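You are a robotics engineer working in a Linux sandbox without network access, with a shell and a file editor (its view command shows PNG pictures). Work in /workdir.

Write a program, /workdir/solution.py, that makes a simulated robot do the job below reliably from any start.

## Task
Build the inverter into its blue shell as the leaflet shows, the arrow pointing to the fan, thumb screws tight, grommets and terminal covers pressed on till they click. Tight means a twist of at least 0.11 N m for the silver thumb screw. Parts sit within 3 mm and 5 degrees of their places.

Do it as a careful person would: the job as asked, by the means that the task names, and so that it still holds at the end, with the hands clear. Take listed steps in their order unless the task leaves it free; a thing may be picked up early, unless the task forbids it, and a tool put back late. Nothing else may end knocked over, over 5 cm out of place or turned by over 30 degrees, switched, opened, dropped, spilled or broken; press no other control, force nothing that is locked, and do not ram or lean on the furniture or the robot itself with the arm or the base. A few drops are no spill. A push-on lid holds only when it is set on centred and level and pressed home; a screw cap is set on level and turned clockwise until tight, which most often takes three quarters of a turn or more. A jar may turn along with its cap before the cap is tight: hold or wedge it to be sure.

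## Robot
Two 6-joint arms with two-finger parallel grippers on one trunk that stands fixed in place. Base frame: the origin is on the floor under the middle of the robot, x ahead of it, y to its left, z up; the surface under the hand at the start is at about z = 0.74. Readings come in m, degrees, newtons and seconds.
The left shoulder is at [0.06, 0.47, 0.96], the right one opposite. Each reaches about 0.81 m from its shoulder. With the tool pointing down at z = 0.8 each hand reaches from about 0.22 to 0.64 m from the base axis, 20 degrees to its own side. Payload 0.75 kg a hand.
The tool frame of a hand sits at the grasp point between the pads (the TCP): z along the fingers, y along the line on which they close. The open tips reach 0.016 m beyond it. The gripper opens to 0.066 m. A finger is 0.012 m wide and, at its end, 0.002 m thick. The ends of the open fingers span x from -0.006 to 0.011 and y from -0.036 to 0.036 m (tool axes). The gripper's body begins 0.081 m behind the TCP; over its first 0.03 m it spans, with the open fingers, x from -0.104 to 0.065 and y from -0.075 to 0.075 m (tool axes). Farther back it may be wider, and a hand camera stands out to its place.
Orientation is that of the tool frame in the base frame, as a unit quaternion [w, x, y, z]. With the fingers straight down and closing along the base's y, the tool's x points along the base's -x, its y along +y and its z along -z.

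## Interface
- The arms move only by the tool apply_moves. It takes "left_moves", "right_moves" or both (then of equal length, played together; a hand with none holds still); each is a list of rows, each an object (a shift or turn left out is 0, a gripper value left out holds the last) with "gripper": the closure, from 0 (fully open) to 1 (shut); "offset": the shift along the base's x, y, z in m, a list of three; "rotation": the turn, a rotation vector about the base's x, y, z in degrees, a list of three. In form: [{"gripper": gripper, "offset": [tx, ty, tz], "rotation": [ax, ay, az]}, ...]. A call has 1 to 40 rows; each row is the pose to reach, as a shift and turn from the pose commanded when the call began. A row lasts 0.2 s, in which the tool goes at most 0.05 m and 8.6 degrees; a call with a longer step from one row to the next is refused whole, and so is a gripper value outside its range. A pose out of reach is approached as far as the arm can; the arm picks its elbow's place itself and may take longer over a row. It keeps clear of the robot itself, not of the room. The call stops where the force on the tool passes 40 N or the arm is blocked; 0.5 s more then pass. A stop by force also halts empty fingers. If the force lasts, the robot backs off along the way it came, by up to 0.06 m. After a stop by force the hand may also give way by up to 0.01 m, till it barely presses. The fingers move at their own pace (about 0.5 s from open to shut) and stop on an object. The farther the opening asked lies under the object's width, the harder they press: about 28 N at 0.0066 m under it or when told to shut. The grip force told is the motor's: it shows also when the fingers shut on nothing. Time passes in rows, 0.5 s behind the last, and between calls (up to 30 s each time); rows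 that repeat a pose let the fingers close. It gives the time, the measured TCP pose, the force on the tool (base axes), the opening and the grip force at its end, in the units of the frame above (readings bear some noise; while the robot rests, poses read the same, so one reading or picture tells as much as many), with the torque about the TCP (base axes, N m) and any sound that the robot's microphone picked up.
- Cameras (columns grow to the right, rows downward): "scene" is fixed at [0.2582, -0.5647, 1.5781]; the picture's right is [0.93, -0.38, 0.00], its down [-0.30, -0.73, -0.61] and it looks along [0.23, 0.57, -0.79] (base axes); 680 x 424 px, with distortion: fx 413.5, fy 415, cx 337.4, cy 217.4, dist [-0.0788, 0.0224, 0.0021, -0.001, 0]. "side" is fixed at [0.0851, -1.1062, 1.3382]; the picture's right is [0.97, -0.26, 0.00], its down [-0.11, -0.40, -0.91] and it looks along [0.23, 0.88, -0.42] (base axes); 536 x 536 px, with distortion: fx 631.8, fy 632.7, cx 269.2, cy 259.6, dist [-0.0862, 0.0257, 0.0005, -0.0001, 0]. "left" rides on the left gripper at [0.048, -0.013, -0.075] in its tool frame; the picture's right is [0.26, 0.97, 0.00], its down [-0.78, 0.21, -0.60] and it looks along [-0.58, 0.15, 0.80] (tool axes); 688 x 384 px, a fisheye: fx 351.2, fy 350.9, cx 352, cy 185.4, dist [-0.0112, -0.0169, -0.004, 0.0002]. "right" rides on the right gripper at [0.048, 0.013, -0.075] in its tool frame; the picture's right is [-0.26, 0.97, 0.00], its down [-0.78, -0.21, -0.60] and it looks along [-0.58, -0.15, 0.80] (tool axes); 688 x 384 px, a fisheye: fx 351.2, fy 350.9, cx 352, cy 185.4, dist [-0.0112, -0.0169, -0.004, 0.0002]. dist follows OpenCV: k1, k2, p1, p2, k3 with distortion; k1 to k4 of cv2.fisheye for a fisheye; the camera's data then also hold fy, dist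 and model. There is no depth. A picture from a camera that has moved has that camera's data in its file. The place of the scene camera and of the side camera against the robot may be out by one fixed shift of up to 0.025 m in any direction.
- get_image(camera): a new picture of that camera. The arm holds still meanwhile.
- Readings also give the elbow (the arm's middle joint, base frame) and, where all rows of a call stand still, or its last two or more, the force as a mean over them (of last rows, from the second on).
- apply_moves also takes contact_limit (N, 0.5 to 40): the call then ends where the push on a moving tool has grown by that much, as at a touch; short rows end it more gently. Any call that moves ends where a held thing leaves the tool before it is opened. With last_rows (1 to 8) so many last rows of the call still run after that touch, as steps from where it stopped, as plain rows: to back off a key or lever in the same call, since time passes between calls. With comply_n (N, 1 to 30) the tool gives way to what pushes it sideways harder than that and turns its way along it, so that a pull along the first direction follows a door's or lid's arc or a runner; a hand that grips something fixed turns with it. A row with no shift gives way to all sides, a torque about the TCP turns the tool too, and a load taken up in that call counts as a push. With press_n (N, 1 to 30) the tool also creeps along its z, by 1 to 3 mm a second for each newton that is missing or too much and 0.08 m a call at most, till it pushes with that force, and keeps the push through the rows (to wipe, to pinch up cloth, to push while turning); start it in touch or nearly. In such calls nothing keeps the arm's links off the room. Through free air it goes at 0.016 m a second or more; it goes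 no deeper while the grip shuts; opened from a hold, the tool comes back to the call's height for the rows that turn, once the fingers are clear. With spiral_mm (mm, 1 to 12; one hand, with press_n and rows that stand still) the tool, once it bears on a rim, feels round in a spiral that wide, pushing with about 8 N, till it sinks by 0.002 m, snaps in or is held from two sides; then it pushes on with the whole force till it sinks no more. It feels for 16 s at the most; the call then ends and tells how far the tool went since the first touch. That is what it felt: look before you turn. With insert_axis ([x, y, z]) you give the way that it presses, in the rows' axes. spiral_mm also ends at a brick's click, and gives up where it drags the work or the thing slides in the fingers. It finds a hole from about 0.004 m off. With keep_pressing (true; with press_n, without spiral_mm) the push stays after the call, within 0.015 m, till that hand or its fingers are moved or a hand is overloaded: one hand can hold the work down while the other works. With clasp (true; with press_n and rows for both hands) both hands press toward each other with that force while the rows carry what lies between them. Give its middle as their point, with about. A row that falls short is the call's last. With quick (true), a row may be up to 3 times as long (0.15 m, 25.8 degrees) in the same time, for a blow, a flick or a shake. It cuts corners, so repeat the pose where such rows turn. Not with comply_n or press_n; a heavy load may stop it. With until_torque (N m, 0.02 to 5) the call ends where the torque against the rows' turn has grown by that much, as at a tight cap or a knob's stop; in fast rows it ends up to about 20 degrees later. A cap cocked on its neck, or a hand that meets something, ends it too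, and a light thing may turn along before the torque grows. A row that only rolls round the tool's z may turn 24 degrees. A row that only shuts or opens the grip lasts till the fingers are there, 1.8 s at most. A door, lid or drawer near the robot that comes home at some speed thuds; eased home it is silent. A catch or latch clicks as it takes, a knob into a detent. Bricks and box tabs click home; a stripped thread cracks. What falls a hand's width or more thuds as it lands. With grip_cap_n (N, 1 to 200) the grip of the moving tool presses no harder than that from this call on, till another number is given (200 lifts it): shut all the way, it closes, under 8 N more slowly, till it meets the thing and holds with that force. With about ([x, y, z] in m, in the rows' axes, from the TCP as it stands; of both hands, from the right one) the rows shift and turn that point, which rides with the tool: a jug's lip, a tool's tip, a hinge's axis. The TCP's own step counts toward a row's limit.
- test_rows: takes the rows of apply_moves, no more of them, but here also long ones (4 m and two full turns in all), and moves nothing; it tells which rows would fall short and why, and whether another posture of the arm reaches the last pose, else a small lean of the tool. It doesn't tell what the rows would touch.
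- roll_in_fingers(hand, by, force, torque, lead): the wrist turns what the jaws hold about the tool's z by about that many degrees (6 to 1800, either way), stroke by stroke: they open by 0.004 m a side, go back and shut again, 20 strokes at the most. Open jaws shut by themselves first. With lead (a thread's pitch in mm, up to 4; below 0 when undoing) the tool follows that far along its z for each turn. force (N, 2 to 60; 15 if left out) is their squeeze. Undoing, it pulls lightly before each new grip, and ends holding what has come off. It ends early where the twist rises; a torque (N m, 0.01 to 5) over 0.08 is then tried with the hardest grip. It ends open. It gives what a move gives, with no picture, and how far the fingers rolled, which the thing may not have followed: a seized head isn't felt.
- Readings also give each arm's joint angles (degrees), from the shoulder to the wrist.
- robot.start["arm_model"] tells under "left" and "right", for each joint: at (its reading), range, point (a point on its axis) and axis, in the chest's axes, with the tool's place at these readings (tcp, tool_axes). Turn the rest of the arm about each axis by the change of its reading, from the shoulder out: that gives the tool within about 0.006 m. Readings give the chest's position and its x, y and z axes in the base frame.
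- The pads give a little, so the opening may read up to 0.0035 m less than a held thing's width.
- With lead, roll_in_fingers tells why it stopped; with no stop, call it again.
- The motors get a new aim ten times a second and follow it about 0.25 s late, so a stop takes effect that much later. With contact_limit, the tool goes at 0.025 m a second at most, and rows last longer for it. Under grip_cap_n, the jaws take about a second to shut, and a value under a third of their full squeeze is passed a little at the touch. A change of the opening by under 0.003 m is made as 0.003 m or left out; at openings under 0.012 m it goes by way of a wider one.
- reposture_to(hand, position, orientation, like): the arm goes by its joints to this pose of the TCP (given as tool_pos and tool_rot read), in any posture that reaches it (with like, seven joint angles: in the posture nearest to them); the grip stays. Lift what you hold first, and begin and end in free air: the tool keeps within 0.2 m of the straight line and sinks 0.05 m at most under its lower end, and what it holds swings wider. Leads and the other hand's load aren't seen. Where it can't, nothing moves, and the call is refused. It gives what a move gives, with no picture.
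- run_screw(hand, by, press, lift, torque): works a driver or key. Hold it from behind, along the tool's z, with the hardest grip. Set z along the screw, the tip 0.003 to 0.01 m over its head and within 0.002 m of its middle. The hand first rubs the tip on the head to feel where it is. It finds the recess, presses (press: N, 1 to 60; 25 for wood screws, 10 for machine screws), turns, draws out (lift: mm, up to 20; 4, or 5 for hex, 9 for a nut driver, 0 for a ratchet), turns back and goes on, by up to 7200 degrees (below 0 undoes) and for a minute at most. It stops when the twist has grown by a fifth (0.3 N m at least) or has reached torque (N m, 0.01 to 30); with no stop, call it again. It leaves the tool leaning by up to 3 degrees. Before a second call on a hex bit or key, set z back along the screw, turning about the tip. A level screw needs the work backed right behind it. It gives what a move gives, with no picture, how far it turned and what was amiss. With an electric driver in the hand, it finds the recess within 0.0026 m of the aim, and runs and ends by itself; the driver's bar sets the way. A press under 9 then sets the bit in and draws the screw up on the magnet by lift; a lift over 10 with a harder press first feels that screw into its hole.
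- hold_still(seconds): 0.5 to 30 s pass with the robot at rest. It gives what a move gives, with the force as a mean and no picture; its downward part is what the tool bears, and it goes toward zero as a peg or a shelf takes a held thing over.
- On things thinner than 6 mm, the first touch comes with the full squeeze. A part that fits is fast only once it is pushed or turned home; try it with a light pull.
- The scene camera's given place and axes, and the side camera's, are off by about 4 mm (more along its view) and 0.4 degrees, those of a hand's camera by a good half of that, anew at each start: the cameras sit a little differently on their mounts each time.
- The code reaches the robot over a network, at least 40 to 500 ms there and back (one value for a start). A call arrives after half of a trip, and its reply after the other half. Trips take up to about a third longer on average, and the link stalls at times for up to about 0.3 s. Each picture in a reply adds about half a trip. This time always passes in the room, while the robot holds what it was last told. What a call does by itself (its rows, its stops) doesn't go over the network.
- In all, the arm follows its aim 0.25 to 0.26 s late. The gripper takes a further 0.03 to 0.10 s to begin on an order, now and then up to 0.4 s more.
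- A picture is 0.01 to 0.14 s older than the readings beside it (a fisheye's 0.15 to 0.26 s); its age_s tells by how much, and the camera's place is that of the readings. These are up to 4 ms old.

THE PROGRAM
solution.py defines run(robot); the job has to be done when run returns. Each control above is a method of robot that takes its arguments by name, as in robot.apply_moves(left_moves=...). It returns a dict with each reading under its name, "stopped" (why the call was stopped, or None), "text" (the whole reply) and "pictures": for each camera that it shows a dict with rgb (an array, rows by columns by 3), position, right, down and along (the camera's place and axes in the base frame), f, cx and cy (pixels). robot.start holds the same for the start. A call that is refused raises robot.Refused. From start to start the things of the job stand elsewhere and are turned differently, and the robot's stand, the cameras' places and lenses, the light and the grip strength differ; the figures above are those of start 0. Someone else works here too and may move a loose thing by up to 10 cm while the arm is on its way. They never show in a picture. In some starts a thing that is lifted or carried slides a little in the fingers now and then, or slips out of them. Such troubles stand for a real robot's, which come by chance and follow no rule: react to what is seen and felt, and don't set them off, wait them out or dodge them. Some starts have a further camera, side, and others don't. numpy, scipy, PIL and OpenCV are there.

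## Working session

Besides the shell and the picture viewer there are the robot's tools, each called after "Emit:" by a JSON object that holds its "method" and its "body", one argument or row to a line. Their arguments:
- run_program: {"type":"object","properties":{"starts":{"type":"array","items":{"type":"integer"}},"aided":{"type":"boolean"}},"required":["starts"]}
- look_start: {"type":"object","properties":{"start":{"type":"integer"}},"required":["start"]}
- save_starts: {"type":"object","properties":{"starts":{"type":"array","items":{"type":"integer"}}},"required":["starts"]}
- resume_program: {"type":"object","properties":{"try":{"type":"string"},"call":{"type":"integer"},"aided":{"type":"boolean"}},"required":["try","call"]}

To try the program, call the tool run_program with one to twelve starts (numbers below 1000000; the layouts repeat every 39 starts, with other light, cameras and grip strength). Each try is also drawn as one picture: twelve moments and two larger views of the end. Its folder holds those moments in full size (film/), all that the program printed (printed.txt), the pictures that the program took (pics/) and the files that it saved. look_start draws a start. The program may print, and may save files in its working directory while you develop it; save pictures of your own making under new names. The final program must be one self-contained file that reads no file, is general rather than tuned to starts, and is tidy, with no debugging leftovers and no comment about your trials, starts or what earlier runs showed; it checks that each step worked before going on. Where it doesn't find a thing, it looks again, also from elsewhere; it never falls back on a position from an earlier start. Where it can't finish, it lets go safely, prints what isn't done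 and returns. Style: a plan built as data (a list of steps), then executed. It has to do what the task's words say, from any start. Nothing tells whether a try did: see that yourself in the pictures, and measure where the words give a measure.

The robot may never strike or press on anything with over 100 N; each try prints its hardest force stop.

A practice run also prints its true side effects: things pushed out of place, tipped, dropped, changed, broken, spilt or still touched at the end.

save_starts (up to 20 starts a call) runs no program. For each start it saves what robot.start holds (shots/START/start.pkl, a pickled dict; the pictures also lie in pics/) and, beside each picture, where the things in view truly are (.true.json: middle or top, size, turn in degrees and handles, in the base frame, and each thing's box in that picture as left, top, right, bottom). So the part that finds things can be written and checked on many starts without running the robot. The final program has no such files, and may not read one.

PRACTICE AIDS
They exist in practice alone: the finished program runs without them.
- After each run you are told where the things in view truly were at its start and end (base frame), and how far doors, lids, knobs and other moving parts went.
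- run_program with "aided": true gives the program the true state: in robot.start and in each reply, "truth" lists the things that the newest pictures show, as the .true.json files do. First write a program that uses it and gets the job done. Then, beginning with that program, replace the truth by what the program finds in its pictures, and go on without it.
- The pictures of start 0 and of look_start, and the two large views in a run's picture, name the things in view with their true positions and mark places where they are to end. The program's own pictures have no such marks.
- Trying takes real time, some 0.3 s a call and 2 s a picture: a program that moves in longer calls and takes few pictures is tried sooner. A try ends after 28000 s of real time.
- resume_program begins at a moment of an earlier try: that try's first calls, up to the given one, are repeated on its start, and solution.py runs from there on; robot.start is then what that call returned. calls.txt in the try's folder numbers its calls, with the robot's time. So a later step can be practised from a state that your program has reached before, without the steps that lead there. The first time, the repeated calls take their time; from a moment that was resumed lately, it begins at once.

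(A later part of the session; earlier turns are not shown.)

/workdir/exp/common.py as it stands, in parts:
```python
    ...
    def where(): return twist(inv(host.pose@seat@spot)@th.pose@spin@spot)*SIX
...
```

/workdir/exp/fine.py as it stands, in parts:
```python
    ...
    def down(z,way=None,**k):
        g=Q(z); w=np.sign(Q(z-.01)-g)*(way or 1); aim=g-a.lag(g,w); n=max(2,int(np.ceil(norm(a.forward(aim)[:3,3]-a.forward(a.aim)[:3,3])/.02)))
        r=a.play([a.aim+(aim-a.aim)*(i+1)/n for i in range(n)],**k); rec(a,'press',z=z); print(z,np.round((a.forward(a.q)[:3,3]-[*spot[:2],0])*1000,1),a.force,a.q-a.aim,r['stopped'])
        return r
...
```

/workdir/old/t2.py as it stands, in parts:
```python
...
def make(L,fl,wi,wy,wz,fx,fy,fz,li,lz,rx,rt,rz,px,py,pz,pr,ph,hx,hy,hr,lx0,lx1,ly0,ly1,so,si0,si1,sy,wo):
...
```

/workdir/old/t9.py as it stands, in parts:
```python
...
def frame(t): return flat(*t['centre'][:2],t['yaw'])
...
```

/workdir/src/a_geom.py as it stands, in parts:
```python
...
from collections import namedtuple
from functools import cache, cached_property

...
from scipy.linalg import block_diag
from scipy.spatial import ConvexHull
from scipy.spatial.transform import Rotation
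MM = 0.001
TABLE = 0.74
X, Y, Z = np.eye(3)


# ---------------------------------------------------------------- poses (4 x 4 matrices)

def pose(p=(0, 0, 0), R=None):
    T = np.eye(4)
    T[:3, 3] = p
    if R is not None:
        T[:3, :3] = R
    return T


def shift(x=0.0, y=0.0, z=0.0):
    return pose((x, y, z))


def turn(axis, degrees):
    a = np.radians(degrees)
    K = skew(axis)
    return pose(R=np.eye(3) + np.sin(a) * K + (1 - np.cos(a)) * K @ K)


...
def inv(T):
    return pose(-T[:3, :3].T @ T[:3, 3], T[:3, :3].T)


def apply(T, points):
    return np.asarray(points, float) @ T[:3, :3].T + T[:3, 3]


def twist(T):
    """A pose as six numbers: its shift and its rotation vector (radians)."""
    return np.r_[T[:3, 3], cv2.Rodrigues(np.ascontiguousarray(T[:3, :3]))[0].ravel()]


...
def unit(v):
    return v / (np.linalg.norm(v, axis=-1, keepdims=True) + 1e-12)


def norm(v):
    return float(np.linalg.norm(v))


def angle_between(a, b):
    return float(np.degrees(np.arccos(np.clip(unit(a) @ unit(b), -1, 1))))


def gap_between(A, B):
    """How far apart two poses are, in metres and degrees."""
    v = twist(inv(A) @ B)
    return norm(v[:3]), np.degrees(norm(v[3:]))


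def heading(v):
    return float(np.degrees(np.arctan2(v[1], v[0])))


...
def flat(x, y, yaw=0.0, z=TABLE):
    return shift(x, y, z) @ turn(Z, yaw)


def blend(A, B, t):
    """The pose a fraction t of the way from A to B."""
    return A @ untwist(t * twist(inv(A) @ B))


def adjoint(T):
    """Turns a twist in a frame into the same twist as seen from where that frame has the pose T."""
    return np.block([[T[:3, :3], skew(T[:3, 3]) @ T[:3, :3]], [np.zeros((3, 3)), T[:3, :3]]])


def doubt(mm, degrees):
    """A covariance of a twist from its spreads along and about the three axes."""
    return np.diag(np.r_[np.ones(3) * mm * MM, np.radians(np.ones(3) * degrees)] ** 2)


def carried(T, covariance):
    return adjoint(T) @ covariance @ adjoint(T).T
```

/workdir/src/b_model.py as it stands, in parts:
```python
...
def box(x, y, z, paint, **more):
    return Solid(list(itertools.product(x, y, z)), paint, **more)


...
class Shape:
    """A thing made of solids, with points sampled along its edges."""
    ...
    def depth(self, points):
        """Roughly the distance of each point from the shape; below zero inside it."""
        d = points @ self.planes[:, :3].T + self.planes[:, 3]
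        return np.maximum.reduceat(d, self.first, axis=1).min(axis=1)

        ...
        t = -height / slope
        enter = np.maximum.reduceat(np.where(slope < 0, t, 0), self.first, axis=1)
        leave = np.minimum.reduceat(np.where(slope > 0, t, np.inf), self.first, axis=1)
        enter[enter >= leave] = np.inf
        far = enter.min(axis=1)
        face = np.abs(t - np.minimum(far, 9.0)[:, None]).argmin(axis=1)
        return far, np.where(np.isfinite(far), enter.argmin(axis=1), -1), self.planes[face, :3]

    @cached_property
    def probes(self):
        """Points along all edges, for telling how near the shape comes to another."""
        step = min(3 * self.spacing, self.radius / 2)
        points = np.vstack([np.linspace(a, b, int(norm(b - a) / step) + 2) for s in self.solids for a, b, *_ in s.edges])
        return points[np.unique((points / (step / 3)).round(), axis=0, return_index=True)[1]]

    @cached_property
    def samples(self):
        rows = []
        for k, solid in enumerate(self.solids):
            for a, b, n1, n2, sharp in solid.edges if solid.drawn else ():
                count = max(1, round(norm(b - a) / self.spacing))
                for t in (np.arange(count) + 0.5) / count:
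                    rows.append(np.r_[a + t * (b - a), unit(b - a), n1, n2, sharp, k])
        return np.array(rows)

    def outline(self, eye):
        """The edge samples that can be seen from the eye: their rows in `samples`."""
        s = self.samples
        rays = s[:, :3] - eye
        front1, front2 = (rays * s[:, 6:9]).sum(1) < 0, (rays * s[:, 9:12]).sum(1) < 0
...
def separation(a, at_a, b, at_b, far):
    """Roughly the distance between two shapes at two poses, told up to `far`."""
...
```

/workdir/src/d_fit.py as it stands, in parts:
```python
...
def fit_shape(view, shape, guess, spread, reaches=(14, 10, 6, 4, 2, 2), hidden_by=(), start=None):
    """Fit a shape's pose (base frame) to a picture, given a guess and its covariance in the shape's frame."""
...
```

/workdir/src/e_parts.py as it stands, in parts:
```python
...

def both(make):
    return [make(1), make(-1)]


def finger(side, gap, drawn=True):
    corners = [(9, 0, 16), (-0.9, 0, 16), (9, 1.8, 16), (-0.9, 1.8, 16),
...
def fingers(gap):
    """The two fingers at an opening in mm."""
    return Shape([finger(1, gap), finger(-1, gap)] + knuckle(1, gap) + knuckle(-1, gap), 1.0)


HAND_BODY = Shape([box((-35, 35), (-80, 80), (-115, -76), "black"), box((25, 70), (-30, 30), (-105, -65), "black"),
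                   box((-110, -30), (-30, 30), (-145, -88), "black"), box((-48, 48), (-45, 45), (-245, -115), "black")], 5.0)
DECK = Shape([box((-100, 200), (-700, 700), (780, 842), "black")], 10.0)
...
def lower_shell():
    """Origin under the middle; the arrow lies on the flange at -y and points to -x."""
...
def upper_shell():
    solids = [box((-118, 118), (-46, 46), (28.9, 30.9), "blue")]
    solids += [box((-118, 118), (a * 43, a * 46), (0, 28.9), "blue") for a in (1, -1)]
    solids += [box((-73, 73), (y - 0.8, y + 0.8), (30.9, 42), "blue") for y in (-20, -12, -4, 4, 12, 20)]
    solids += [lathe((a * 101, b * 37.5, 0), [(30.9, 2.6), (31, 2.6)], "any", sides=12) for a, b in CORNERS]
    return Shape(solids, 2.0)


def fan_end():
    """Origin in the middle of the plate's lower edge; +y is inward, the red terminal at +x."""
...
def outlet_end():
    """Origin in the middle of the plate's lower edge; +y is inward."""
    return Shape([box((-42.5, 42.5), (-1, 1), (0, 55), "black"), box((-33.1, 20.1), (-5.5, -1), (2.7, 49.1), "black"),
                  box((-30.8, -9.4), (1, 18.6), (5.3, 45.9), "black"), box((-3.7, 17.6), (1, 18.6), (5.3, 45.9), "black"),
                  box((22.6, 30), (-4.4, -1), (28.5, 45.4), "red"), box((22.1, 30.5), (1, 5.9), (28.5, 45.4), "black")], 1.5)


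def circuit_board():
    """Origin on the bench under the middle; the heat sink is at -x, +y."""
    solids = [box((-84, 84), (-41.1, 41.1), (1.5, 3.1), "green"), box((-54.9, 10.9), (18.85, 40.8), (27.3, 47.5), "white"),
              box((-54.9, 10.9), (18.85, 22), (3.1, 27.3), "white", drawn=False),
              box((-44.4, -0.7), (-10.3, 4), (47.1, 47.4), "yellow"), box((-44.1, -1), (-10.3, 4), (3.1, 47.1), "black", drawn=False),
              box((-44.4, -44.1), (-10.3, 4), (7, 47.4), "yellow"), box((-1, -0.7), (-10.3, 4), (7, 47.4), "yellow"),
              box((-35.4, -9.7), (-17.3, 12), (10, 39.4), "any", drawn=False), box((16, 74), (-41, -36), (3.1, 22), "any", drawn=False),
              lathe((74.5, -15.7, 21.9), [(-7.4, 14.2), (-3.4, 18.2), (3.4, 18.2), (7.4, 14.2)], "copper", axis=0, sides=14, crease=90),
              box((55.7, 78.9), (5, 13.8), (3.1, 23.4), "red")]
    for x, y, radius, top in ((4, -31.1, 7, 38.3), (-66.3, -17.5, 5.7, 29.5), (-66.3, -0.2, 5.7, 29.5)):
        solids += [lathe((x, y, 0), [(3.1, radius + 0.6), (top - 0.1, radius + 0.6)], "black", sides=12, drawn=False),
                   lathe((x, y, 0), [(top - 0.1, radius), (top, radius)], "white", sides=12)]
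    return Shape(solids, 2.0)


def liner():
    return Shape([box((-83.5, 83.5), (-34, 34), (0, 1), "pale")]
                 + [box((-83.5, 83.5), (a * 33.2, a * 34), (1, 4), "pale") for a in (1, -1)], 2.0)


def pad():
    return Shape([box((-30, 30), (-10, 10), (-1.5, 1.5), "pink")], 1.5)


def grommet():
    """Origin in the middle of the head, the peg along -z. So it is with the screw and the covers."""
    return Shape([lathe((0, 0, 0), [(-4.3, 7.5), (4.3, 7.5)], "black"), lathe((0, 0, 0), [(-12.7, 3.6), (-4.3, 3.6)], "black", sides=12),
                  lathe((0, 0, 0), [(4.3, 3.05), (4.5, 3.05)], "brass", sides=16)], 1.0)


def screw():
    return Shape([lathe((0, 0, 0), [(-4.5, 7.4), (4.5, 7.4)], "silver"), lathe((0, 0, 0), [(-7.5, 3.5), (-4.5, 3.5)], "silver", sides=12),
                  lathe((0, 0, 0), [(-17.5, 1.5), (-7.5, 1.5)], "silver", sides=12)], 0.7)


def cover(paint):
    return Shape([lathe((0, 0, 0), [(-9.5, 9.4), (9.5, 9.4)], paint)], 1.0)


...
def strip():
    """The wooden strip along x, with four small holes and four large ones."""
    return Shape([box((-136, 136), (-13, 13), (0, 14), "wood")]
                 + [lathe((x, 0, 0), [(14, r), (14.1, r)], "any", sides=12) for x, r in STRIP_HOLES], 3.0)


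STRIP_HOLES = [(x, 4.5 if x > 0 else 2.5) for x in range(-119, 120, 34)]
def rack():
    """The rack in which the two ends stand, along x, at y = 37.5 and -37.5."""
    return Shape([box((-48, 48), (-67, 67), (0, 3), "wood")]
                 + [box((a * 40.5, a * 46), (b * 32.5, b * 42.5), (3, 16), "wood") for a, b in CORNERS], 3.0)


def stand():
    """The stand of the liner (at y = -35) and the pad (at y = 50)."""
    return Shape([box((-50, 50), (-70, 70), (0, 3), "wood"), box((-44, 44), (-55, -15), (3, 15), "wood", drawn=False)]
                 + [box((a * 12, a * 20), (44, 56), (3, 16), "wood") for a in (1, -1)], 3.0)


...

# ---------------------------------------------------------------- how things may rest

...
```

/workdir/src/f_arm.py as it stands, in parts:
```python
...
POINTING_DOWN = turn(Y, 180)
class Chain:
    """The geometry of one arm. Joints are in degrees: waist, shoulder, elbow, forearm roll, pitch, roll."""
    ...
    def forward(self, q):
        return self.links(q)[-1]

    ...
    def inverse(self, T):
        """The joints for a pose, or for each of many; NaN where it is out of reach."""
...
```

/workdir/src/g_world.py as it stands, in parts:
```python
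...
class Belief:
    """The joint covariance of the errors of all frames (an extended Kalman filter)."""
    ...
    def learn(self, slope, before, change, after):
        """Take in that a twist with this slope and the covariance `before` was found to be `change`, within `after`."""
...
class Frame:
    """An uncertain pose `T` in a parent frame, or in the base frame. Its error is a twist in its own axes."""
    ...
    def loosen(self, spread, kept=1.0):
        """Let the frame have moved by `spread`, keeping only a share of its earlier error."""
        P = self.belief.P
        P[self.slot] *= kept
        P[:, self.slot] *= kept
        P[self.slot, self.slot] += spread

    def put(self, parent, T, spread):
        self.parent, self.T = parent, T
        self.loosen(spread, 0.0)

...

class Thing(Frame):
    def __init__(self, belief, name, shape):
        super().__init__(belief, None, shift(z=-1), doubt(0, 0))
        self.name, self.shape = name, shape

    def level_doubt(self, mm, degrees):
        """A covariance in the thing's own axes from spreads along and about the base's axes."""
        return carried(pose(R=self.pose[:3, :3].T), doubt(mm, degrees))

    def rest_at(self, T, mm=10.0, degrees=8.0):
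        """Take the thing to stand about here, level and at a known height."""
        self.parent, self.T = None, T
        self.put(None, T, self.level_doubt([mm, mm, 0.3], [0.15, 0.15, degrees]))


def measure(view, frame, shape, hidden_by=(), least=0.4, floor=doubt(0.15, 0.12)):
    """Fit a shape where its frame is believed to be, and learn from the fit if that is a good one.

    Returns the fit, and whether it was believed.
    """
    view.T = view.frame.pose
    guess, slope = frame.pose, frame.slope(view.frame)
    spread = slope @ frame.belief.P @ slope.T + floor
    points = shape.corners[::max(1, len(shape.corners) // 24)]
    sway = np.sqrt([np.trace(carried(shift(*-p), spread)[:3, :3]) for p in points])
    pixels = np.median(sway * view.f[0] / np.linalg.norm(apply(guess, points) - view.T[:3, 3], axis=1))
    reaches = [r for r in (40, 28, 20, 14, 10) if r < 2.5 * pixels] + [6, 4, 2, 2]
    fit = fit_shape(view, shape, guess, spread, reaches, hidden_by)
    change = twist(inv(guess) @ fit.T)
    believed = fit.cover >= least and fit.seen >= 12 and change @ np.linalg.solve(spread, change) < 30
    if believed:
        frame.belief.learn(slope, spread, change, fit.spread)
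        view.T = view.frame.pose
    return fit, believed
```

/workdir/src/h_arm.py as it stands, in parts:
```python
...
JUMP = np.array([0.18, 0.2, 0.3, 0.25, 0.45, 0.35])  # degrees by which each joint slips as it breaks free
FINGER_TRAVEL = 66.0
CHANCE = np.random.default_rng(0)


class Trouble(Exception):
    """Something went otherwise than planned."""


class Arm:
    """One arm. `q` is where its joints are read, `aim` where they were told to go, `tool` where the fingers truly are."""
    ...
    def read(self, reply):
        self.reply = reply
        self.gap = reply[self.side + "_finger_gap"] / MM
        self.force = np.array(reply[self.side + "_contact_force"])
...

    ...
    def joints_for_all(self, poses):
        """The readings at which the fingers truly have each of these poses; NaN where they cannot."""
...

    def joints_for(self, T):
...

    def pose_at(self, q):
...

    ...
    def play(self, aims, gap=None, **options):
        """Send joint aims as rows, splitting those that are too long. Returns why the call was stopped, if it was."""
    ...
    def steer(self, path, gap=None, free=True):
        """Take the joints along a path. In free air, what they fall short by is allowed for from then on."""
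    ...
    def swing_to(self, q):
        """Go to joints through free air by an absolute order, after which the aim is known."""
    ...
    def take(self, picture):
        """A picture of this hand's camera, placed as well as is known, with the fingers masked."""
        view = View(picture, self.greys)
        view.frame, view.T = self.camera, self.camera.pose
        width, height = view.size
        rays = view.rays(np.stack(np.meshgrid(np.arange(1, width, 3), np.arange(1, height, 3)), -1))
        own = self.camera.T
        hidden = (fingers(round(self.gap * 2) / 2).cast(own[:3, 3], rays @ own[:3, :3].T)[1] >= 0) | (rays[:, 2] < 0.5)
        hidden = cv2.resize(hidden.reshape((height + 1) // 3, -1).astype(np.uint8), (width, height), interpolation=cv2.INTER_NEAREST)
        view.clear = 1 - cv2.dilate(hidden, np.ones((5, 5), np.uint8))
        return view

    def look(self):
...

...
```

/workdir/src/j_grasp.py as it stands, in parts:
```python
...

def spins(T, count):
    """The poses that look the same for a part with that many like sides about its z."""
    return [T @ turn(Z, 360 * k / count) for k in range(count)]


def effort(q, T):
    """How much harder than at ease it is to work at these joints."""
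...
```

```bash
cd /workdir && cp -r src old/src_ctx5 && python - <<'EOF'
import re
s=open('src/e_parts.py').read()
i=s.index('# ---------------------------------------------------------------- how things may rest')
s=s[:i].rstrip()+'\n'
s+='''

# ---------------------------------------------------------------- how things may rest and be held

Rest = namedtuple("Rest", "T turns spins rise lean")  # turns: yaws to try; spins: like sides; rise, lean: doubt in mm, degrees
Grasp = namedtuple("Grasp", "T width opening cost")  # T: the tool's pose in the part's frame; width, opening in mm
PINCH = np.array([4, 0, 16]) * MM  # the middle of the fingertips' ends, in the tool frame
TILTS = (0, 15, -15, 30, -30)


@dataclass(eq=False)
class Kind:
    """A sort of thing. It is put down in its first rest; `sure` is the score from which a match counts as one.

    `mark` (a place, its half width, its paint) tells one end from the other where the outline does not.
    """
    name: str
    shape: Shape
    rests: list
    sure: float
    grasps: tuple = ()
    count: int = 1
    mark: tuple = None

    @property
    def small(self):
        return self.shape.radius < 0.02


def resting(tip, height, turns, spins=1, rise=0.3, lean=0.15):
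    return Rest(shift(z=height * MM) @ turn(X, tip), turns, spins, rise, lean)


def pinches(point, closings, width, depth, tilts=TILTS, spare=12, cost=0.0, shallow=False):
    """Grasps of a spot `width` mm across, at tilts about the closing line, the fingertips `depth` mm past the spot.

    With `shallow`, no corner of a tilted fingertip goes deeper than that.
    """
    grasps = []
    for y, tilt in itertools.product(closings, tilts):
        past = (depth - 5 * abs(np.sin(np.radians(tilt)))) / np.cos(np.radians(tilt)) if shallow else depth
        T = pose(np.array(point) * MM, np.c_[np.cross(y, -Z), y, -Z]) @ turn(Y, tilt) @ pose(past * MM * Z - PINCH)
        grasps.append(Grasp(T, width, min(width + spare, FINGER_TRAVEL), cost))
    return grasps


def plate_pinches(y, width, height):
    return pinches((0, y, height), (Y, -Y), width, 0, (0, 10, -10, 20, -20, 30, -30, 40, -40), 14)


def wall_pinches(x, y, cost):
    return pinches((x, y, 29.6), (Y, -Y), 3, 17, cost=cost)


TWIRL = Grasp(turn(X, 180) @ shift(z=-0.0135), 14.8, 28, 0)  # a thumb screw from above, on the axis of the wrist
LOWER = Kind("lower shell", lower_shell(), [resting(0, 0, 44)], 0.35,
             wall_pinches(0, 44.5, 0) + wall_pinches(0, -44.5, 0) + wall_pinches(-27, -44.5, 0.3) + wall_pinches(36, 44.5, 0.5),
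             mark=((-20, -60, 8.6), 14, "yellow"))
UPPER = Kind("upper shell", upper_shell(), [resting(0, 0, 44, 2)], 0.35, pinches((0, 0, 42), (Y,), 41.6, 8, spare=14))
BOARD = Kind("circuit board", circuit_board(), [resting(0, 0, 36)], 0.1, pinches((-22.5, -3.2, 47.4), (X, -X), 43.7, 17))
LINER = Kind("liner", liner(), [resting(0, 0, 36, 2), resting(0, 16, 36, 2, 1, 0.5)], 0.4,
             [g for x in (0, -30, 30) for g in pinches((x, 33.6, 4), (Y, -Y), 0.8, 2.3, (0, 15, -15), 11, abs(x) / 60, True)])
PAD = Kind("thermal pad", pad(),
           [resting(0, 1.5, 24, 2, 3, 6), resting(0, 17.5, 24, 2, 2, 3), resting(45, 11, 24, 2, 3, 12), resting(80, 13, 24, 2, 3, 12)], 0.25,
           pinches((0, 0, 1.5), (Y,), 20, 2.6, shallow=True) + pinches((0, 0, 0), (X,), 60, 1.2, (0, 15, -15, 30, -30, 45, -45), cost=1.0))
FAN = Kind("fan end", fan_end(), [resting(0, 3, 24, 1, 1, 2)], 0.35, plate_pinches(6.1, 16.6, 30))
OUTLET = Kind("outlet end", outlet_end(), [resting(0, 3, 24, 1, 1, 2)], 0.3, plate_pinches(6.55, 24.1, 32))
GROMMET = Kind("grommet", grommet(), [resting(0, 12.7, 1, 24, 2.5, 1), resting(80, 7.5, 16, 2, 1.5, 15)], 0.3,
               pinches((0, 0, 0), (X,), 15, 3, TILTS + (45, -45, 60, -60), 10), 4)
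SCREW = Kind("thumb screw", screw(), [resting(90, 7.4, 24, 2, 0.3, 1)], 0.3,
             pinches((0, 0, 0), (X,), 14.8, 3, (35, -35, 45, -45, 55, -55, 70, -70, 90, -90)) + [TWIRL], 4)
RED_COVER, BLACK_COVER = (Kind(paint + " cover", cover(paint), [resting(0, 9.5, 1, 24), resting(90, 9.4, 12, 2)], 0.4,
                               pinches((0, 0, 1), (X,), 18.8, 3, (0, 20, -20, 35, -35, 45, -45, 55, -55))) for paint in ("red", "black"))
STRIP = Kind("strip", strip(), [resting(0, 0, 72)], 0.3, mark=((-85, 0, 14), 5, "wood"))
RACK = Kind("rack", rack(), [resting(0, 0, 36)], 0.1)
STAND = Kind("stand", stand(), [resting(0, 0, 36)], 0.1)
'''
s=s.replace('''def both(make):
    return [make(1), make(-1)]


''','''FINGER_TRAVEL = 66.0


''')
s=s.replace('''"any", drawn=False), box((16, 74)''','''"any", drawn=False), box((16, 74)''')
open('src/e_parts.py','w').write(s)

s=open('src/a_geom.py').read()
s=s.replace("from functools import","from dataclasses import dataclass\nfrom functools import")
s=s.replace("from scipy.spatial import ConvexHull","from scipy.sparse import coo_matrix\nfrom scipy.sparse.csgraph import dijkstra\nfrom scipy.spatial import ConvexHull")
s=s.replace('''def blend(A''','''def spins(T, count):
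    """The poses that look the same for a part with that many like sides about its z."""
    return np.array([T @ turn(Z, 360 * k / count) for k in range(count)])


def blend(A''')
s=s.replace('''X, Y, Z = np.eye(3)
''','''X, Y, Z = np.eye(3)


class Trouble(Exception):
    """Something went otherwise than planned."""
''')
open('src/a_geom.py','w').write(s)

s=open('src/h_arm.py').read()
s=s.replace('FINGER_TRAVEL = 66.0\n','').replace('''class Trouble(Exception):
    """Something went otherwise than planned."""


''','')
open('src/h_arm.py','w').write(s)

s=open('src/g_world.py').read()
i=s.index('class Thing(Frame)'); j=s.index('def measure(')
s=s[:i]+'''class Thing(Frame):
    """`rest` tells how a thing lies while it is loose, `seat` where in the case it has been built in. With neither it is lost."""

    def __init__(self, belief, kind):
        super().__init__(belief, None, shift(z=-1), doubt(0, 0))
        self.kind, self.shape, self.name = kind, kind.shape, kind.name
        self.rest = self.seat = None

    @property
    def middle(self):
        return apply(self.pose, self.shape.middle)

    def lie(self, T, rest, mm, degrees):
        """Take the thing to rest about here, give or take a shift on the bench and a turn about the vertical."""
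        spread = carried(pose(R=T[:3, :3].T), doubt([mm, mm, rest.rise], [rest.lean, rest.lean, degrees]))
        if self.kind.small:
            spread[5], spread[:, 5] = 0, 0
        self.put(None, T, spread)
        self.rest = rest

    def lose(self):
        self.put(None, shift(z=-1), doubt(0, 0))
        self.rest = self.seat = None

    def respin(self, S):
        """Turn the thing's frame by a turn under which it looks the same."""
        P, A = self.belief.P, adjoint(inv(S))
        P[self.slot] = A @ P[self.slot]
        P[:, self.slot] = P[:, self.slot] @ A.T
        self.T = self.T @ S


'''+s[j:]
open('src/g_world.py','w').write(s)
EOF
sed -n 1,30p src/a_geom.py
```

```text
import itertools
from collections import namedtuple
from dataclasses import dataclass
from functools import cache, cached_property

import cv2
import numpy as np
from scipy.linalg import block_diag
from scipy.sparse import coo_matrix
from scipy.sparse.csgraph import dijkstra
from scipy.spatial import ConvexHull
from scipy.spatial.transform import Rotation

MM = 0.001
TABLE = 0.74
X, Y, Z = np.eye(3)


class Trouble(Exception):
    """Something went otherwise than planned."""


# ---------------------------------------------------------------- poses (4 x 4 matrices)

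def pose(p=(0, 0, 0), R=None):
    T = np.eye(4)
    T[:3, 3] = p
    if R is not None:
        T[:3, :3] = R
    return T
```

```bash
cd /workdir && python - <<'EOF'
s=open('src/e_parts.py').read()
i=s.index('@dataclass(eq=False)')
s=s[:i]+'''@dataclass(eq=False)
class Kind:
    """A sort of thing. It is put down in its first rest; `sure` is the score from which a match counts as one.

    It looks the same from `sides` sides about its z, and with `faces` = 2 also upside down.
    `mark` (a place, its half width, its paint) tells one end from the other where the outline does not.
    """
    name: str
    shape: Shape
    rests: list
    sure: float
    grasps: list = ()
    count: int = 1
    sides: int = 1
    faces: int = 1
    mark: tuple = None

    @property
    def small(self):
        return self.shape.radius < 0.02

    def alike(self, T, lying=False):
        """The poses in which it looks as it does in T. A round thing that lies is held by its level diameter only."""
        return np.vstack([spins(T @ turn(X, 180 * k), 2 if lying and self.small else self.sides) for k in range(self.faces)])


def resting(tip, height, turns, rise=0.3, lean=0.15):
    return Rest(shift(z=height * MM) @ turn(X, tip), tip > 30, turns, rise, lean)


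def pinches(point, closings, width, depth, tilts=TILTS, spare=12, cost=0.0, shallow=False):
    """Grasps of a spot `width` mm across, at tilts about the closing line, the fingertips `depth` mm past the spot.

    With `shallow`, no corner of a tilted fingertip goes deeper than that.
    """
    grasps = []
    for y, tilt in itertools.product(closings, tilts):
        past = (depth - 5 * abs(np.sin(np.radians(tilt)))) / np.cos(np.radians(tilt)) if shallow else depth
        T = pose(np.array(point) * MM, np.c_[np.cross(y, -Z), y, -Z]) @ turn(Y, tilt) @ pose(past * MM * Z - PINCH)
        grasps.append(Grasp(T, width, min(width + spare, FINGER_TRAVEL), cost))
    return grasps


def plate_pinches(y, width, height):
    return pinches((0, y, height), (Y, -Y), width, 0, (0, 10, -10, 20, -20, 30, -30, 40, -40), 14)


def wall_pinches(x, y, cost):
    return pinches((x, y, 29.6), (Y, -Y), 3, 17, cost=cost)


TWIRL = Grasp(turn(X, 180) @ shift(z=-0.0135), 14.8, 28, 0)  # a thumb screw from above, on the axis of the wrist
LOWER = Kind("lower shell", lower_shell(), [resting(0, 0, 44)], 0.35,
             wall_pinches(0, 44.5, 0) + wall_pinches(0, -44.5, 0) + wall_pinches(-27, -44.5, 0.3) + wall_pinches(36, 44.5, 0.5),
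             mark=((-20, -60, 8.6), 14, "yellow"))
UPPER = Kind("upper shell", upper_shell(), [resting(0, 0, 44)], 0.35, pinches((0, 0, 42), (Y,), 41.6, 8, spare=14), sides=2)
BOARD = Kind("circuit board", circuit_board(), [resting(0, 0, 36)], 0.1, pinches((-22.5, -3.2, 47.4), (X, -X), 43.7, 17))
LINER = Kind("liner", liner(), [resting(0, 0, 36), resting(0, 16, 36, 1, 0.5)], 0.4,
             [g for x in (0, -30, 30) for g in pinches((x, 33.6, 4), (Y, -Y), 0.8, 2.3, (0, 15, -15), 11, abs(x) / 60, True)], sides=2)
PAD = Kind("thermal pad", pad(),
           [resting(0, 1.5, 24, 3, 6), resting(0, 17.5, 24, 2, 3), resting(45, 11, 24, 3, 12), resting(80, 13, 24, 3, 12)], 0.25,
           pinches((0, 0, 1.5), (Y,), 20, 2.6, shallow=True)
           + pinches((0, 0, 0), (X,), 60, 1.2, TILTS + (45, -45), cost=1.0, shallow=True), sides=2, faces=2)
FAN = Kind("fan end", fan_end(), [resting(0, 3, 24, 1, 2)], 0.35, plate_pinches(6.1, 16.6, 30))
OUTLET = Kind("outlet end", outlet_end(), [resting(0, 3, 24, 1, 2)], 0.3, plate_pinches(6.55, 24.1, 32))
GROMMET = Kind("grommet", grommet(), [resting(0, 12.7, 1, 2.5, 1), resting(80, 7.5, 16, 1.5, 15)], 0.3,
               pinches((0, 0, 0), (X,), 15, 3, TILTS + (45, -45, 60, -60), 10), count=4, sides=24)
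SCREW = Kind("thumb screw", screw(), [resting(90, 7.4, 24, 0.3, 1), resting(0, 21, 1, 0.7, 4)], 0.3,
             pinches((0, 0, 0), (X,), 14.8, 3, (35, -35, 45, -45, 55, -55, 70, -70, 90, -90)) + [TWIRL], count=4, sides=24)
RED_COVER, BLACK_COVER = (Kind(paint + " cover", cover(paint), [resting(0, 9.5, 1), resting(90, 9.4, 12)], 0.4,
                               pinches((0, 0, 1), (X,), 18.8, 3, (0, 20, -20, 35, -35, 45, -45, 55, -55)), sides=24)
                          for paint in ("red", "black"))
STRIP = Kind("strip", strip(), [resting(0, 0, 72)], 0.3, mark=((-85, 0, 14), 5, "wood"))
RACK = Kind("rack", rack(), [resting(0, 0, 36)], 0.1)
STAND = Kind("stand", stand(), [resting(0, 0, 36)], 0.1)
'''
s=s.replace('Rest = namedtuple("Rest", "T turns spins rise lean")  # turns: yaws to try; spins: like sides; rise, lean: doubt in mm, degrees',
 'Rest = namedtuple("Rest", "T lying turns rise lean")  # turns: yaws worth trying; rise, lean: doubt in mm, degrees')
open('src/e_parts.py','w').write(s)

s=open('src/g_world.py').read()
s=s.replace('''        self.rest = self.seat = None

    @property
    def middle''','''        self.rest = self.seat = self.last_seen = None
        self.watched = True

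    @property
    def middle''')
s=s.replace('''    def lose(self):
''','''    def lose(self):
        self.last_seen = self.middle
''')
i=s.index('def measure(')
s=s[:i]+'''def measure(view, frame, shape, hidden_by=(), least=0.4, floor=doubt(0.15, 0.12), jolt=None):
    """Fit a shape where its frame is believed to be, and learn from the fit if that is a good one.

    `jolt` is a covariance by which the frame may have moved unnoticed. Returns the fit, and whether it was believed.
    """
    view.T = view.frame.pose
    guess, slope = frame.pose, frame.slope(view.frame)
    spread = slope @ frame.belief.P @ slope.T + floor
    points = shape.corners[::max(1, len(shape.corners) // 24)]

    def fit_within(spread):
        sway = np.sqrt([np.trace(carried(shift(*-p), spread)[:3, :3]) for p in points])
        pixels = np.median(sway * view.f[0] / np.linalg.norm(apply(guess, points) - view.T[:3, 3], axis=1))
        return fit_shape(view, shape, guess, spread, [r for r in (40, 28, 20, 14, 10) if r < 2.5 * pixels] + [6, 4, 2, 2], hidden_by)

    fit = fit_within(spread)
    if jolt is not None and fit.cover < 0.8:
        other = fit_within(spread + jolt)
        if other.cover > max(least, fit.cover + 0.12) and other.seen > 0.7 * fit.seen:
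            frame.loosen(jolt)
            fit, spread = other, spread + jolt
    change = twist(inv(guess) @ fit.T)
    believed = fit.cover >= least and fit.seen >= 12 and change @ np.linalg.solve(spread, change) < 30
    if believed:
        frame.belief.learn(slope, spread, change, fit.spread)
        view.T = view.frame.pose
    return fit, believed
'''
open('src/g_world.py','w').write(s)

s=open('src/h_arm.py').read()
s=s.replace('''        view.frame, view.T = self.camera, self.camera.pose
''','''        view.arm, view.reply, view.q = self, self.reply, self.q
        view.frame, view.T = self.camera, self.camera.pose
''')
open('src/h_arm.py','w').write(s)
EOF
cat > src/i_cell.py <<'EOF'


# ---------------------------------------------------------------- the robot at its bench

EASY = np.array([30, 10, 80, 0, 80, 0])
SLIP = carried(pose(PINCH), doubt([2.5, 0.3, 2.5], [1, 8, 1]))  # how a held part may slide, in the tool frame
GAZES = np.array([turn(Z, b) @ turn(Y, 180 - s) @ turn(Z, r) for s in (8, 20, 32, 44) for b in range(0, 360, 20) for r in range(0, 360, 20)])


def hand(gap):
    return [(fingers(round(gap)), np.eye(4)), (HAND_BODY, np.eye(4))]


def room(pieces, T, scenery, far=0.01):
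    """How far the pieces (shapes and their poses in a frame at T) keep from the scenery, up to `far`."""
    for (shape, own), (other, there) in itertools.product(pieces, scenery):
        if far > -0.01:
            far = min(far, separation(shape, T @ own, other, there, max(far, 0.0)))
    return far


def headroom(pieces, T):
    """How far the pieces keep above the bench."""
    return min(apply(T @ own, shape.corners)[:, 2].min() for shape, own in pieces) - TABLE


def effort(arm, T):
    """How much harder than at ease it is for an arm to work at each of many tool poses; infinite where it cannot."""
    _, _, elbow, twisted, pitch, roll = np.moveaxis(arm.joints_for_all(T), -1, 0)
    over = np.maximum(0, [(48 - elbow) / 20, (elbow - 145) / 15, (35 - pitch) / 18, (pitch - 105) / 12,
                          (abs(twisted) - 45) / 45, (abs(roll) - 130) / 25])
    return np.where((elbow > 22) & (T[..., 2, 2] < -0.35), (over ** 2).sum(axis=0), np.inf)


def spaced(arm, stops):
    """Joints in steps of one row along straight runs between the stops, easing off at both ends."""
    stops = np.array(stops)
    fine = np.vstack([np.linspace(a, b, 8, endpoint=False) for a, b in zip(stops, stops[1:])] + [stops[-1]])
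    poses = [arm.chain.forward(q) for q in fine]
    rows = np.cumsum([0] + [max(np.divide(gap_between(a, b), (0.035, 7.0))) + 1e-6 for a, b in zip(poses, poses[1:])])
    marks = np.linspace(0, rows[-1], int(rows[-1]) + 2)[1:]
    marks = np.r_[marks[0] / 3, marks[:-1], marks[-1] - marks[0] * np.array([0.45, 0.15, 0])]
    return list(np.array([np.interp(marks, rows, column) for column in fine.T]).T)


class Cell:
    """The arms, the things, and the ways of the hands between them."""

    def __init__(self, robot):
        self.robot, self.belief, self.things = robot, Belief(), []
        self.bench = Frame(self.belief, None, np.eye(4), doubt(0, 0))
        self.arms = [Arm(robot, side, self.belief) for side in ("left", "right")]
        self.bounds = []

    def add(self, kind):
        self.things.append(Thing(self.belief, kind))
        return self.things[-1]

    def all(self, kind):
        return [t for t in self.things if t.kind is kind]

    def one(self, kind):
        return self.all(kind)[0]

    def other(self, arm):
        return self.arms[arm is self.arms[0]]

    def riders(self, thing):
        """A thing and all that is built into it."""
        return [thing] + [r for t in self.things if t.parent is thing for r in self.riders(t)]

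    def scenery(self, without=()):
        """The shapes and poses of all that a hand may run into."""
        return [(t.shape, t.pose) for t in self.things if t not in without] + self.bounds[1:] + [(DECK, np.eye(4))]

    # ---- looking

    def observe(self, arm, *doubted):
        """Take a picture and measure the things near the hand in it. The load and the `doubted` may have shifted."""
        view = arm.look()
        self.measure_in(view, self.things, doubted)
        return view

    def measure_in(self, view, things, doubted=()):
        eye, load = view.frame.pose[:3, 3], view.arm.load
        view.fits, view.missed = {}, {}
        for thing in sorted(things, key=lambda t: (t is not load, t not in doubted, -t.shape.radius)):
            ray, size = thing.middle - eye, thing.shape.radius
            if thing.watched and norm(ray) < 0.3 + size and angle_between(ray, view.T[:3, 2]) < 60 + np.degrees(size / norm(ray)):
                jolt = carried(inv(thing.T), SLIP) if thing is load else thing.play() if thing in doubted else None
                fit, believed = measure(view, thing, thing.shape, self.screening(thing, eye), thing.kind.least, jolt=jolt)
                (view.fits if believed else view.missed)[thing] = fit

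    def screening(self, thing, eye):
        """The things that may stand between the eye and this one."""
        ray, screens = thing.middle - eye, []
        for other in self.things:
            to = other.middle - eye
            aside = norm(to - ray * np.clip(to @ ray / (ray @ ray), 0, 1))
            if other is not thing and other.watched and aside < other.shape.radius + thing.shape.radius:
                screens.append((other.shape, other.pose))
        return screens

    def look_at(self, target, distance, *doubted, unlike=None):
        """Observe a point from the easiest free place; with `unlike`, from another side than in that picture."""
        options = []
        for arm in self.arms:
            eyes = pose(target) @ GAZES @ shift(z=-distance)
            T = eyes @ turn(X, -10) @ inv(arm.camera.T)
            q = arm.joints_for_all(T)
            cost = effort(arm, T) + (np.arccos(-GAZES[:, 2, 2]) / 0.44) ** 2 + (((q - arm.q) / (200, 200, 200, 90, 200, 200)) ** 2).sum(axis=1)
            cost += (arm.load is not None) * 1e3 + (self.bounds == []) * 1e3 * np.maximum(0, T[:, 0, 3] - 0.57)
            if unlike is not None:
                cost += 4 * np.maximum(0, 1 - np.linalg.norm(eyes[:, :3, 3] - unlike.T[:3, 3], axis=1) / (0.7 * distance))
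            options += [(cost[k], arm, T[k]) for k in np.argsort(cost)[:150] if cost[k] < 100]
        for _, arm, T in sorted(options, key=lambda option: option[0]):
            if room(hand(FINGER_TRAVEL), T, self.scenery(), 0.02) > 0.015:
                self.travel(arm, T, None if arm.load else FINGER_TRAVEL)
                return self.observe(arm, *doubted)
        raise Trouble("there is no place to look from")

    # ---- moving

    def route(self, arm, goal, gap):
        """Joints by which the hand and its load get to a goal through free air."""
        other = self.other(arm)
        scenery = self.scenery(self.riders(arm.load) if arm.load else ()) + [(shape, other.tool.pose) for shape, _ in hand(other.gap)]
        pieces = hand(max(gap, arm.gap)) + ([(arm.load.shape, arm.load.T)] if arm.load else [])

        def room_at(q):
            T = arm.pose_at(q)
            return room(pieces, T, scenery, min(0.02, headroom(pieces, T)))

        def raised(q, height):
            T = arm.pose_at(q)
            inward = unit((arm.chain.shoulder - T[:3, 3]) * (1, 1, 0))
            tries = (arm.joints_for(pose(height * (Z + k * inward)) @ T) for k in (0, 0.4, 0.8, -0.6))
            return next((r for r in tries if r is not None and room_at(r) > min(0.012, room_at(q))), q)

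        start, best = arm.q, (-1.0, None)
        ends = room_at(start), room_at(goal)
        tops = [arm.pose_at(q)[2, 3] for q in (start, goal)]
        for level, via in [(z, []) for z in (0, 0.83, 0.86, 0.89, 0.93, 0.98)] + [(z, [EASY]) for z in (0.9, 1.0)]:
            stops = [raised(q, level - z) if level > z + 0.01 else q for q, z in zip((start, goal), tops)]
            between = [np.r_[(start + goal)[0] / 2, q[1:3] - 15, q[3:5], (start + goal)[5] / 2] for q in via]
            path = spaced(arm, [start, stops[0]] + between + [stops[1], goal])
            worst = 1.0
            for k, q in enumerate(path[:-1]):
                need = min(0.015, ends[0] + 0.002 * k, ends[1] + 0.002 * (len(path) - 2 - k)) - MM
                worst = min(worst, room_at(q) - need)
                if worst < best[0]:
                    break
            if worst >= 0:
                return path
            best = max(best, (worst, path), key=lambda pair: pair[0])
        if best[0] < -0.008:
            raise Trouble("the %s hand has no free way" % arm.side)
        return best[1]

    def travel(self, arm, T, gap=None):
        """Take a hand to a pose, round all that is known to be in the way."""
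        goal = arm.joints_for(T)
        if goal is None:
            raise Trouble("a place is out of the %s arm's reach" % arm.side)
        if self.other(arm).load is None:
            self.park(self.other(arm))
        self.go(arm, goal, gap)

    def go(self, arm, goal, gap=None):
        if not arm.aim_known:
            arm.swing_to(arm.q)
        stopped = arm.steer(self.route(arm, goal, gap or arm.gap), gap)
        if stopped:
            raise Trouble("the %s hand was stopped on its way: %s" % (arm.side, stopped))

    def park(self, arm):
        if np.abs(arm.q - PARKED)[:5].max() > 5:
            self.go(arm, np.r_[PARKED[:5], arm.q[5] / 2])
EOF
python - <<'EOF'
exec(open('/workdir/dev.py').read().split('for _f')[0])
for f in 'a_geom b_model c_view d_fit e_parts f_arm'.split(): exec(open(f'/workdir/src/{f}.py').read())
c=Chain('right'); p=np.array((.33,-.43,.98))
print(c.inverse(pose(p)@turn(Z,heading(p-c.shoulder))@POINTING_DOWN))
EOF
```

```text
[ 8.42696902e+00 -1.40421405e+01  1.20619598e+02  1.84213087e-31
  7.34225430e+01  0.00000000e+00]
```

```bash
cd /workdir && git init -q 2>/dev/null; rm -f src/j_grasp.py src/k_skill.py && mv src/l_find.py src/j_find.py && python - <<'EOF'
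s=open('src/i_cell.py').read()
s=s.replace('''EASY = np.array([30, 10, 80, 0, 80, 0])
''','''EASY = np.array([30, 10, 80, 0, 80, 0])
PARKED = np.array([8, -14, 121, 0, 73, 0])
''')
s=s.replace('''    def look_at(self, target, distance, *doubted, unlike=None):''','''    def look_at(self, target, distance, *doubted, unlike=None, arms=None):''')
s=s.replace('''        options = []
        for arm in self.arms:
            eyes''','''        options = []
        for arm in arms or self.arms:
            eyes''')
open('src/i_cell.py','w').write(s)
s=open('src/g_world.py').read()
s=s.replace('''    def lie(self, T, rest, mm, degrees):
        """Take the thing to rest about here, give or take a shift on the bench and a turn about the vertical."""
        spread = carried(pose(R=T[:3, :3].T), doubt([mm, mm, rest.rise], [rest.lean, rest.lean, degrees]))
        if self.kind.small:
            spread[5], spread[:, 5] = 0, 0
        self.put(None, T, spread)
        self.rest = rest
''','''    def leeway(self, mm, degrees):
        """A covariance in the thing's own axes from spreads along and about the base's axes."""
        spread = carried(pose(R=self.pose[:3, :3].T), doubt(mm, degrees))
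        if self.kind.small:
            spread[5], spread[:, 5] = 0, 0
        return spread

    def play(self):
        """How far a touch may have shifted the thing."""
        if self.parent:
            return self.leeway(1.5, 2)
        return self.leeway([6, 6, 0], [0, 0, 10 if self.kind.small else 3])

    def lie(self, T, rest, mm, degrees):
        """Take the thing to rest about here, give or take a shift on the bench and a turn about the vertical."""
        self.parent, self.T, self.rest = None, T, rest
        self.loosen(self.leeway([mm, mm, rest.rise], [rest.lean, rest.lean, degrees]), 0.0)
''')
open('src/g_world.py','w').write(s)
s=open('src/e_parts.py').read()
s=s.replace('''    mark: tuple = None
''','''    mark: tuple = None
    least: float = 0.4
''').replace('''`sure` is the score from which a match counts as one.
''','''a match counts from the score `sure`, a fit from the cover `least`.
''').replace('''(X, -X), 43.7, 17))''','''(X, -X), 43.7, 17), least=0.25)''')
s=s.replace('''    return Shape([box((-136, 136), (-13, 13), (0, 14), "wood")]''','''    return Shape([box((-136, 136), (-13, 13), (0, 14), "wood")]''')
open('src/e_parts.py','w').write(s)
EOF
cat > src/l_ways.py <<'EOF'


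# ---------------------------------------------------------------- choosing grasps, and sites at which to change them

Entry = namedtuple("Entry", "height hover lead slack")  # height of first touch and of the approach over it; what must be true, how nearly
Site = namedtuple("Site", "T fee host entry rest")  # T: a part's pose there
Leg = namedtuple("Leg", "thing arm grasp pick site place")  # pick, place: the part's poses, spun to suit the grasp
FLAT_ENTRY = Entry(0.0, 0.03, np.eye(4), (3, 3, 1.2, 1.5, 1.5, 8))
SCREW_TIP, SCREW_SLACK = shift(z=-0.0175), (0.35, 0.35, 1.2, 1.5, 1.5, 9)


class Floor(Chart):
    """How much free bench there is round each spot."""

    def __init__(self, scenery):
        super().__init__((0.52, 0, TABLE), (0.42, 0.7), 2 * MM)
        free = np.pad(np.ones(np.subtract(self.points.shape[:2], 2), np.uint8), 1)
        for shape, T in scenery:
            for solid in shape.solids:
                cv2.fillConvexPoly(free, cv2.convexHull(self.cells(apply(T, solid.corners))[:, ::-1].round().astype(np.int32)), 0)
        self.room = cv2.distanceTransform(free, cv2.DIST_L2, 5) * self.step

    def clearance(self, shape, poses):
        """How far a shape keeps from all else in each of many poses."""
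        cells = self.cells(shape.footprint @ np.float32(poses[:, :2, :3]).transpose(0, 2, 1) + np.float32(poses[:, None, :2, 3]))
        return cv2.remap(self.room, np.float32(cells[..., ::-1]), None, cv2.INTER_NEAREST).min(axis=1)


def level_poses(xs, ys, yaws):
    poses = np.tile([flat(0, 0, yaw) for yaw in yaws], (len(xs), len(ys), 1, 1, 1))
    poses[..., 0, 3], poses[..., 1, 3] = xs[:, None, None], ys[:, None]
    return poses.reshape(-1, 4, 4)


def reach_costs(cell, grasps, poses):
    """What it costs to work at each pose of a part, for each arm and each grasp."""
    tools = poses[..., None, :, :] @ np.array([g.T for g in grasps])
    tools[..., 2, 3] += 0.025
    leaning = (np.arccos(np.clip(-tools[..., 2, 2], -1, 1)) / 1.0) ** 2 + np.array([g.cost for g in grasps]) / 2
    return np.stack([effort(arm, tools) + leaning for arm in cell.arms], axis=-2)


def crowding(grasp, at, scenery, out=Z):
    """The cost of what stands near the open hand on a part at a pose, and on its ways from there; infinite if it touches."""
    T, (jaws, body) = at @ grasp.T, hand(grasp.opening)
    least = 0.006
    for away in (0 * Z, 0.008 * out, 0.025 * out, -0.008 * T[:3, 2], -0.02 * T[:3, 2], -0.04 * T[:3, 2]):
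        least = room([jaws], pose(away) @ T, scenery, least)
        if least < 0.0005:
            return np.inf
    behind = room([body], T, scenery, 0.012)
    return np.inf if behind < 0 else ((0.006 - least) / 0.005) ** 2 + ((0.012 - behind) / 0.012) ** 2


def resting_sites(cell, things, keep_clear=()):
    """Where a part may be put down for a while: on the free bench, and a screw in the strip."""
    kind, rest = things[0].kind, things[0].kind.rests[0]
    if kind in (FAN, OUTLET):
        return []
    moving = cell.riders(things[0]) if len(things) == 1 else ()
    floor = Floor(cell.scenery(moving) + cell.bounds + list(keep_clear))
    yaws = [0] if rest.turns == 1 else range(0, 360 if rest.lying else 360 // kind.sides, 30)
    poses = level_poses(np.arange(0.225, 0.66, 0.025), np.arange(-0.4, 0.41, 0.025), yaws) @ rest.T
    sites = [Site(T, 2 + max(0, 1 - free / 0.05) + rest.lying, cell.bench, FLAT_ENTRY, rest)
             for T, free in zip(poses, floor.clearance(kind.shape, poses)) if free > 0.012]
    for x, radius in STRIP_HOLES if kind is SCREW else ():
        height = 0.0215 if radius < 3 else 0.0185
        T = cell.one(STRIP).pose @ shift(x * MM, 0, height)
        if all(norm((t.pose - T)[:2, 3]) > 0.012 for t in cell.things if t.kind.small):
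            sites.append(Site(T, 1 if radius < 3 else 2.5, cell.one(STRIP), Entry(0.0315 - height, 0.02, SCREW_TIP, SCREW_SLACK), kind.rests[1]))
    return sites


class Relay:
    """The ways by which the hands may get one of some like parts from where it lies to other sites, in one leg or more.

    `cost` has a row for each pose at each site, the parts' own sites first, and a column for each arm and grasp.
    """

    def __init__(self, cell, things, sites, grasps=None):
        self.cell, self.things, self.kind = cell, things, things[0].kind
        self.sites = [Site(t.pose, np.inf, None, None, t.rest) for t in things] + sites
        self.grasps, self.vetted = self.kind.grasps, set()
        like = {lying: self.kind.alike(np.eye(4), lying) for lying in (False, True)}
        poses = [site.T @ like[bool(site.rest and site.rest.lying)] for site in self.sites]
        counts = [len(p) for p in poses]
        self.poses, self.first = np.vstack(poses), np.cumsum([0] + counts[:-1])
        self.site = np.repeat(np.arange(len(counts)), counts)
        self.fee = np.repeat([site.fee for site in self.sites], counts)
        cost = reach_costs(cell, self.grasps, self.poses)
        for k, grasp in enumerate(self.grasps):
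            corners = apply(grasp.T, np.vstack([shape.hull for shape, _ in hand(grasp.opening)]))
            cost[(self.poses[:, 2, :3] @ corners.T).min(axis=1) + self.poses[:, 2, 3] < TABLE - 0.0006, :, k] = np.inf
            if grasps is not None and not any(grasp is g for g in grasps):
                cost[np.repeat([site.rest is None for site in self.sites], counts), :, k] = np.inf
        self.cost = cost

    def vet(self, row, k):
        """Count in what stands in the way of a grasp at a row's pose. Tells whether that had not been done yet."""
        if (row, k) in self.vetted:
            return False
        self.vetted.add((row, k))
        index, at = self.site[row], self.poses[row]
        site, thing = self.sites[index], self.things[min(index, len(self.things) - 1)]
        gone = [thing] if site.host is None or len(self.things) == 1 else []
        scenery = self.cell.scenery(gone) if thing.kind is not LOWER or site.host is None else self.cell.scenery(self.cell.riders(thing))
        if site.rest is None and self.kind is LINER:
            at = shift(z=0.03) @ at
        self.cost[row, :, k] += crowding(self.grasps[k], at, scenery, at[:3, 2] if site.rest is None else Z)
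        return True

    def spread(self):
        """The least costs of getting a part to each row and into each grasp, and whence it comes in each case."""
        cost = self.cost.reshape(len(self.poses), -1)
        at = np.where(np.arange(len(self.sites)) < len(self.things), 0.0, np.inf)
        for _ in range(4):
            taking = at[self.site, None] + cost
            source, held = taking.argmin(axis=0), taking.min(axis=0)
            leaving = held + cost
            column, arrived = leaving.argmin(axis=1), leaving.min(axis=1) + self.fee
            at = np.minimum(at, np.minimum.reduceat(arrived, self.first))
        return arrived, column, held, source

    def holds(self, vetted):
        """What it costs to have a part in each arm's hand in each grasp."""
        for row, k in np.argwhere(np.isfinite(self.cost[self.site < len(self.things)]).any(axis=1)) if vetted else ():
            self.vet(row, k)
        return self.spread()[2].reshape(2, -1)

    def way(self, prices):
        """The cost and the legs of the best way to a site, given a price for ending at each."""
        prices = np.r_[np.full(len(self.things), np.inf), prices][self.site]
        for _ in range(1500):
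            arrived, column, _, source = self.spread()
            row = (arrived + prices).argmin()
            total, legs = (arrived + prices)[row], []
            while np.isfinite(total) and (not legs or self.site[legs[0][0]] >= len(self.things)):
                if legs:
                    rows = np.flatnonzero(self.site == self.site[legs[0][0]])
                    row = rows[arrived[rows].argmin()]
                legs.insert(0, (source[column[row]], row, *divmod(column[row], len(self.grasps))))
            if not any([self.vet(row, k) for start, end, _, k in legs for row in (start, end)]):
                return total, [Leg(self.things[self.site[legs[0][0]]], self.cell.arms[arm], self.grasps[k], self.poses[start],
                                   self.sites[self.site[end]], self.poses[end]) for start, end, arm, k in legs]
        return np.inf, []
EOF
python - <<'EOF'
s=open('/workdir/src/b_model.py').read()
s=s.replace('''    @cached_property
    def samples(self):''','''    @cached_property
    def hull(self):
        return self.corners[ConvexHull(self.corners).vertices]

    @cached_property
    def footprint(self):
        """Points that stand for the ground which the shape takes up."""
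        grid = np.mgrid[self.low[0]:self.high[0]:0.014, self.low[1]:self.high[1]:0.014, 0:1].reshape(3, -1).T + (0, 0, 1.8 * MM)
        points = np.vstack([self.hull, self.probes, grid[self.depth(grid) < 0]])
        level = points[:, :2] if self.radius > 0.02 else points
        return np.float32(points[np.unique((level / 0.008).round(), axis=0, return_index=True)[1]])

    @cached_property
    def samples(self):''')
open('/workdir/src/b_model.py','w').write(s)
EOF
```

```text
(no output)
```

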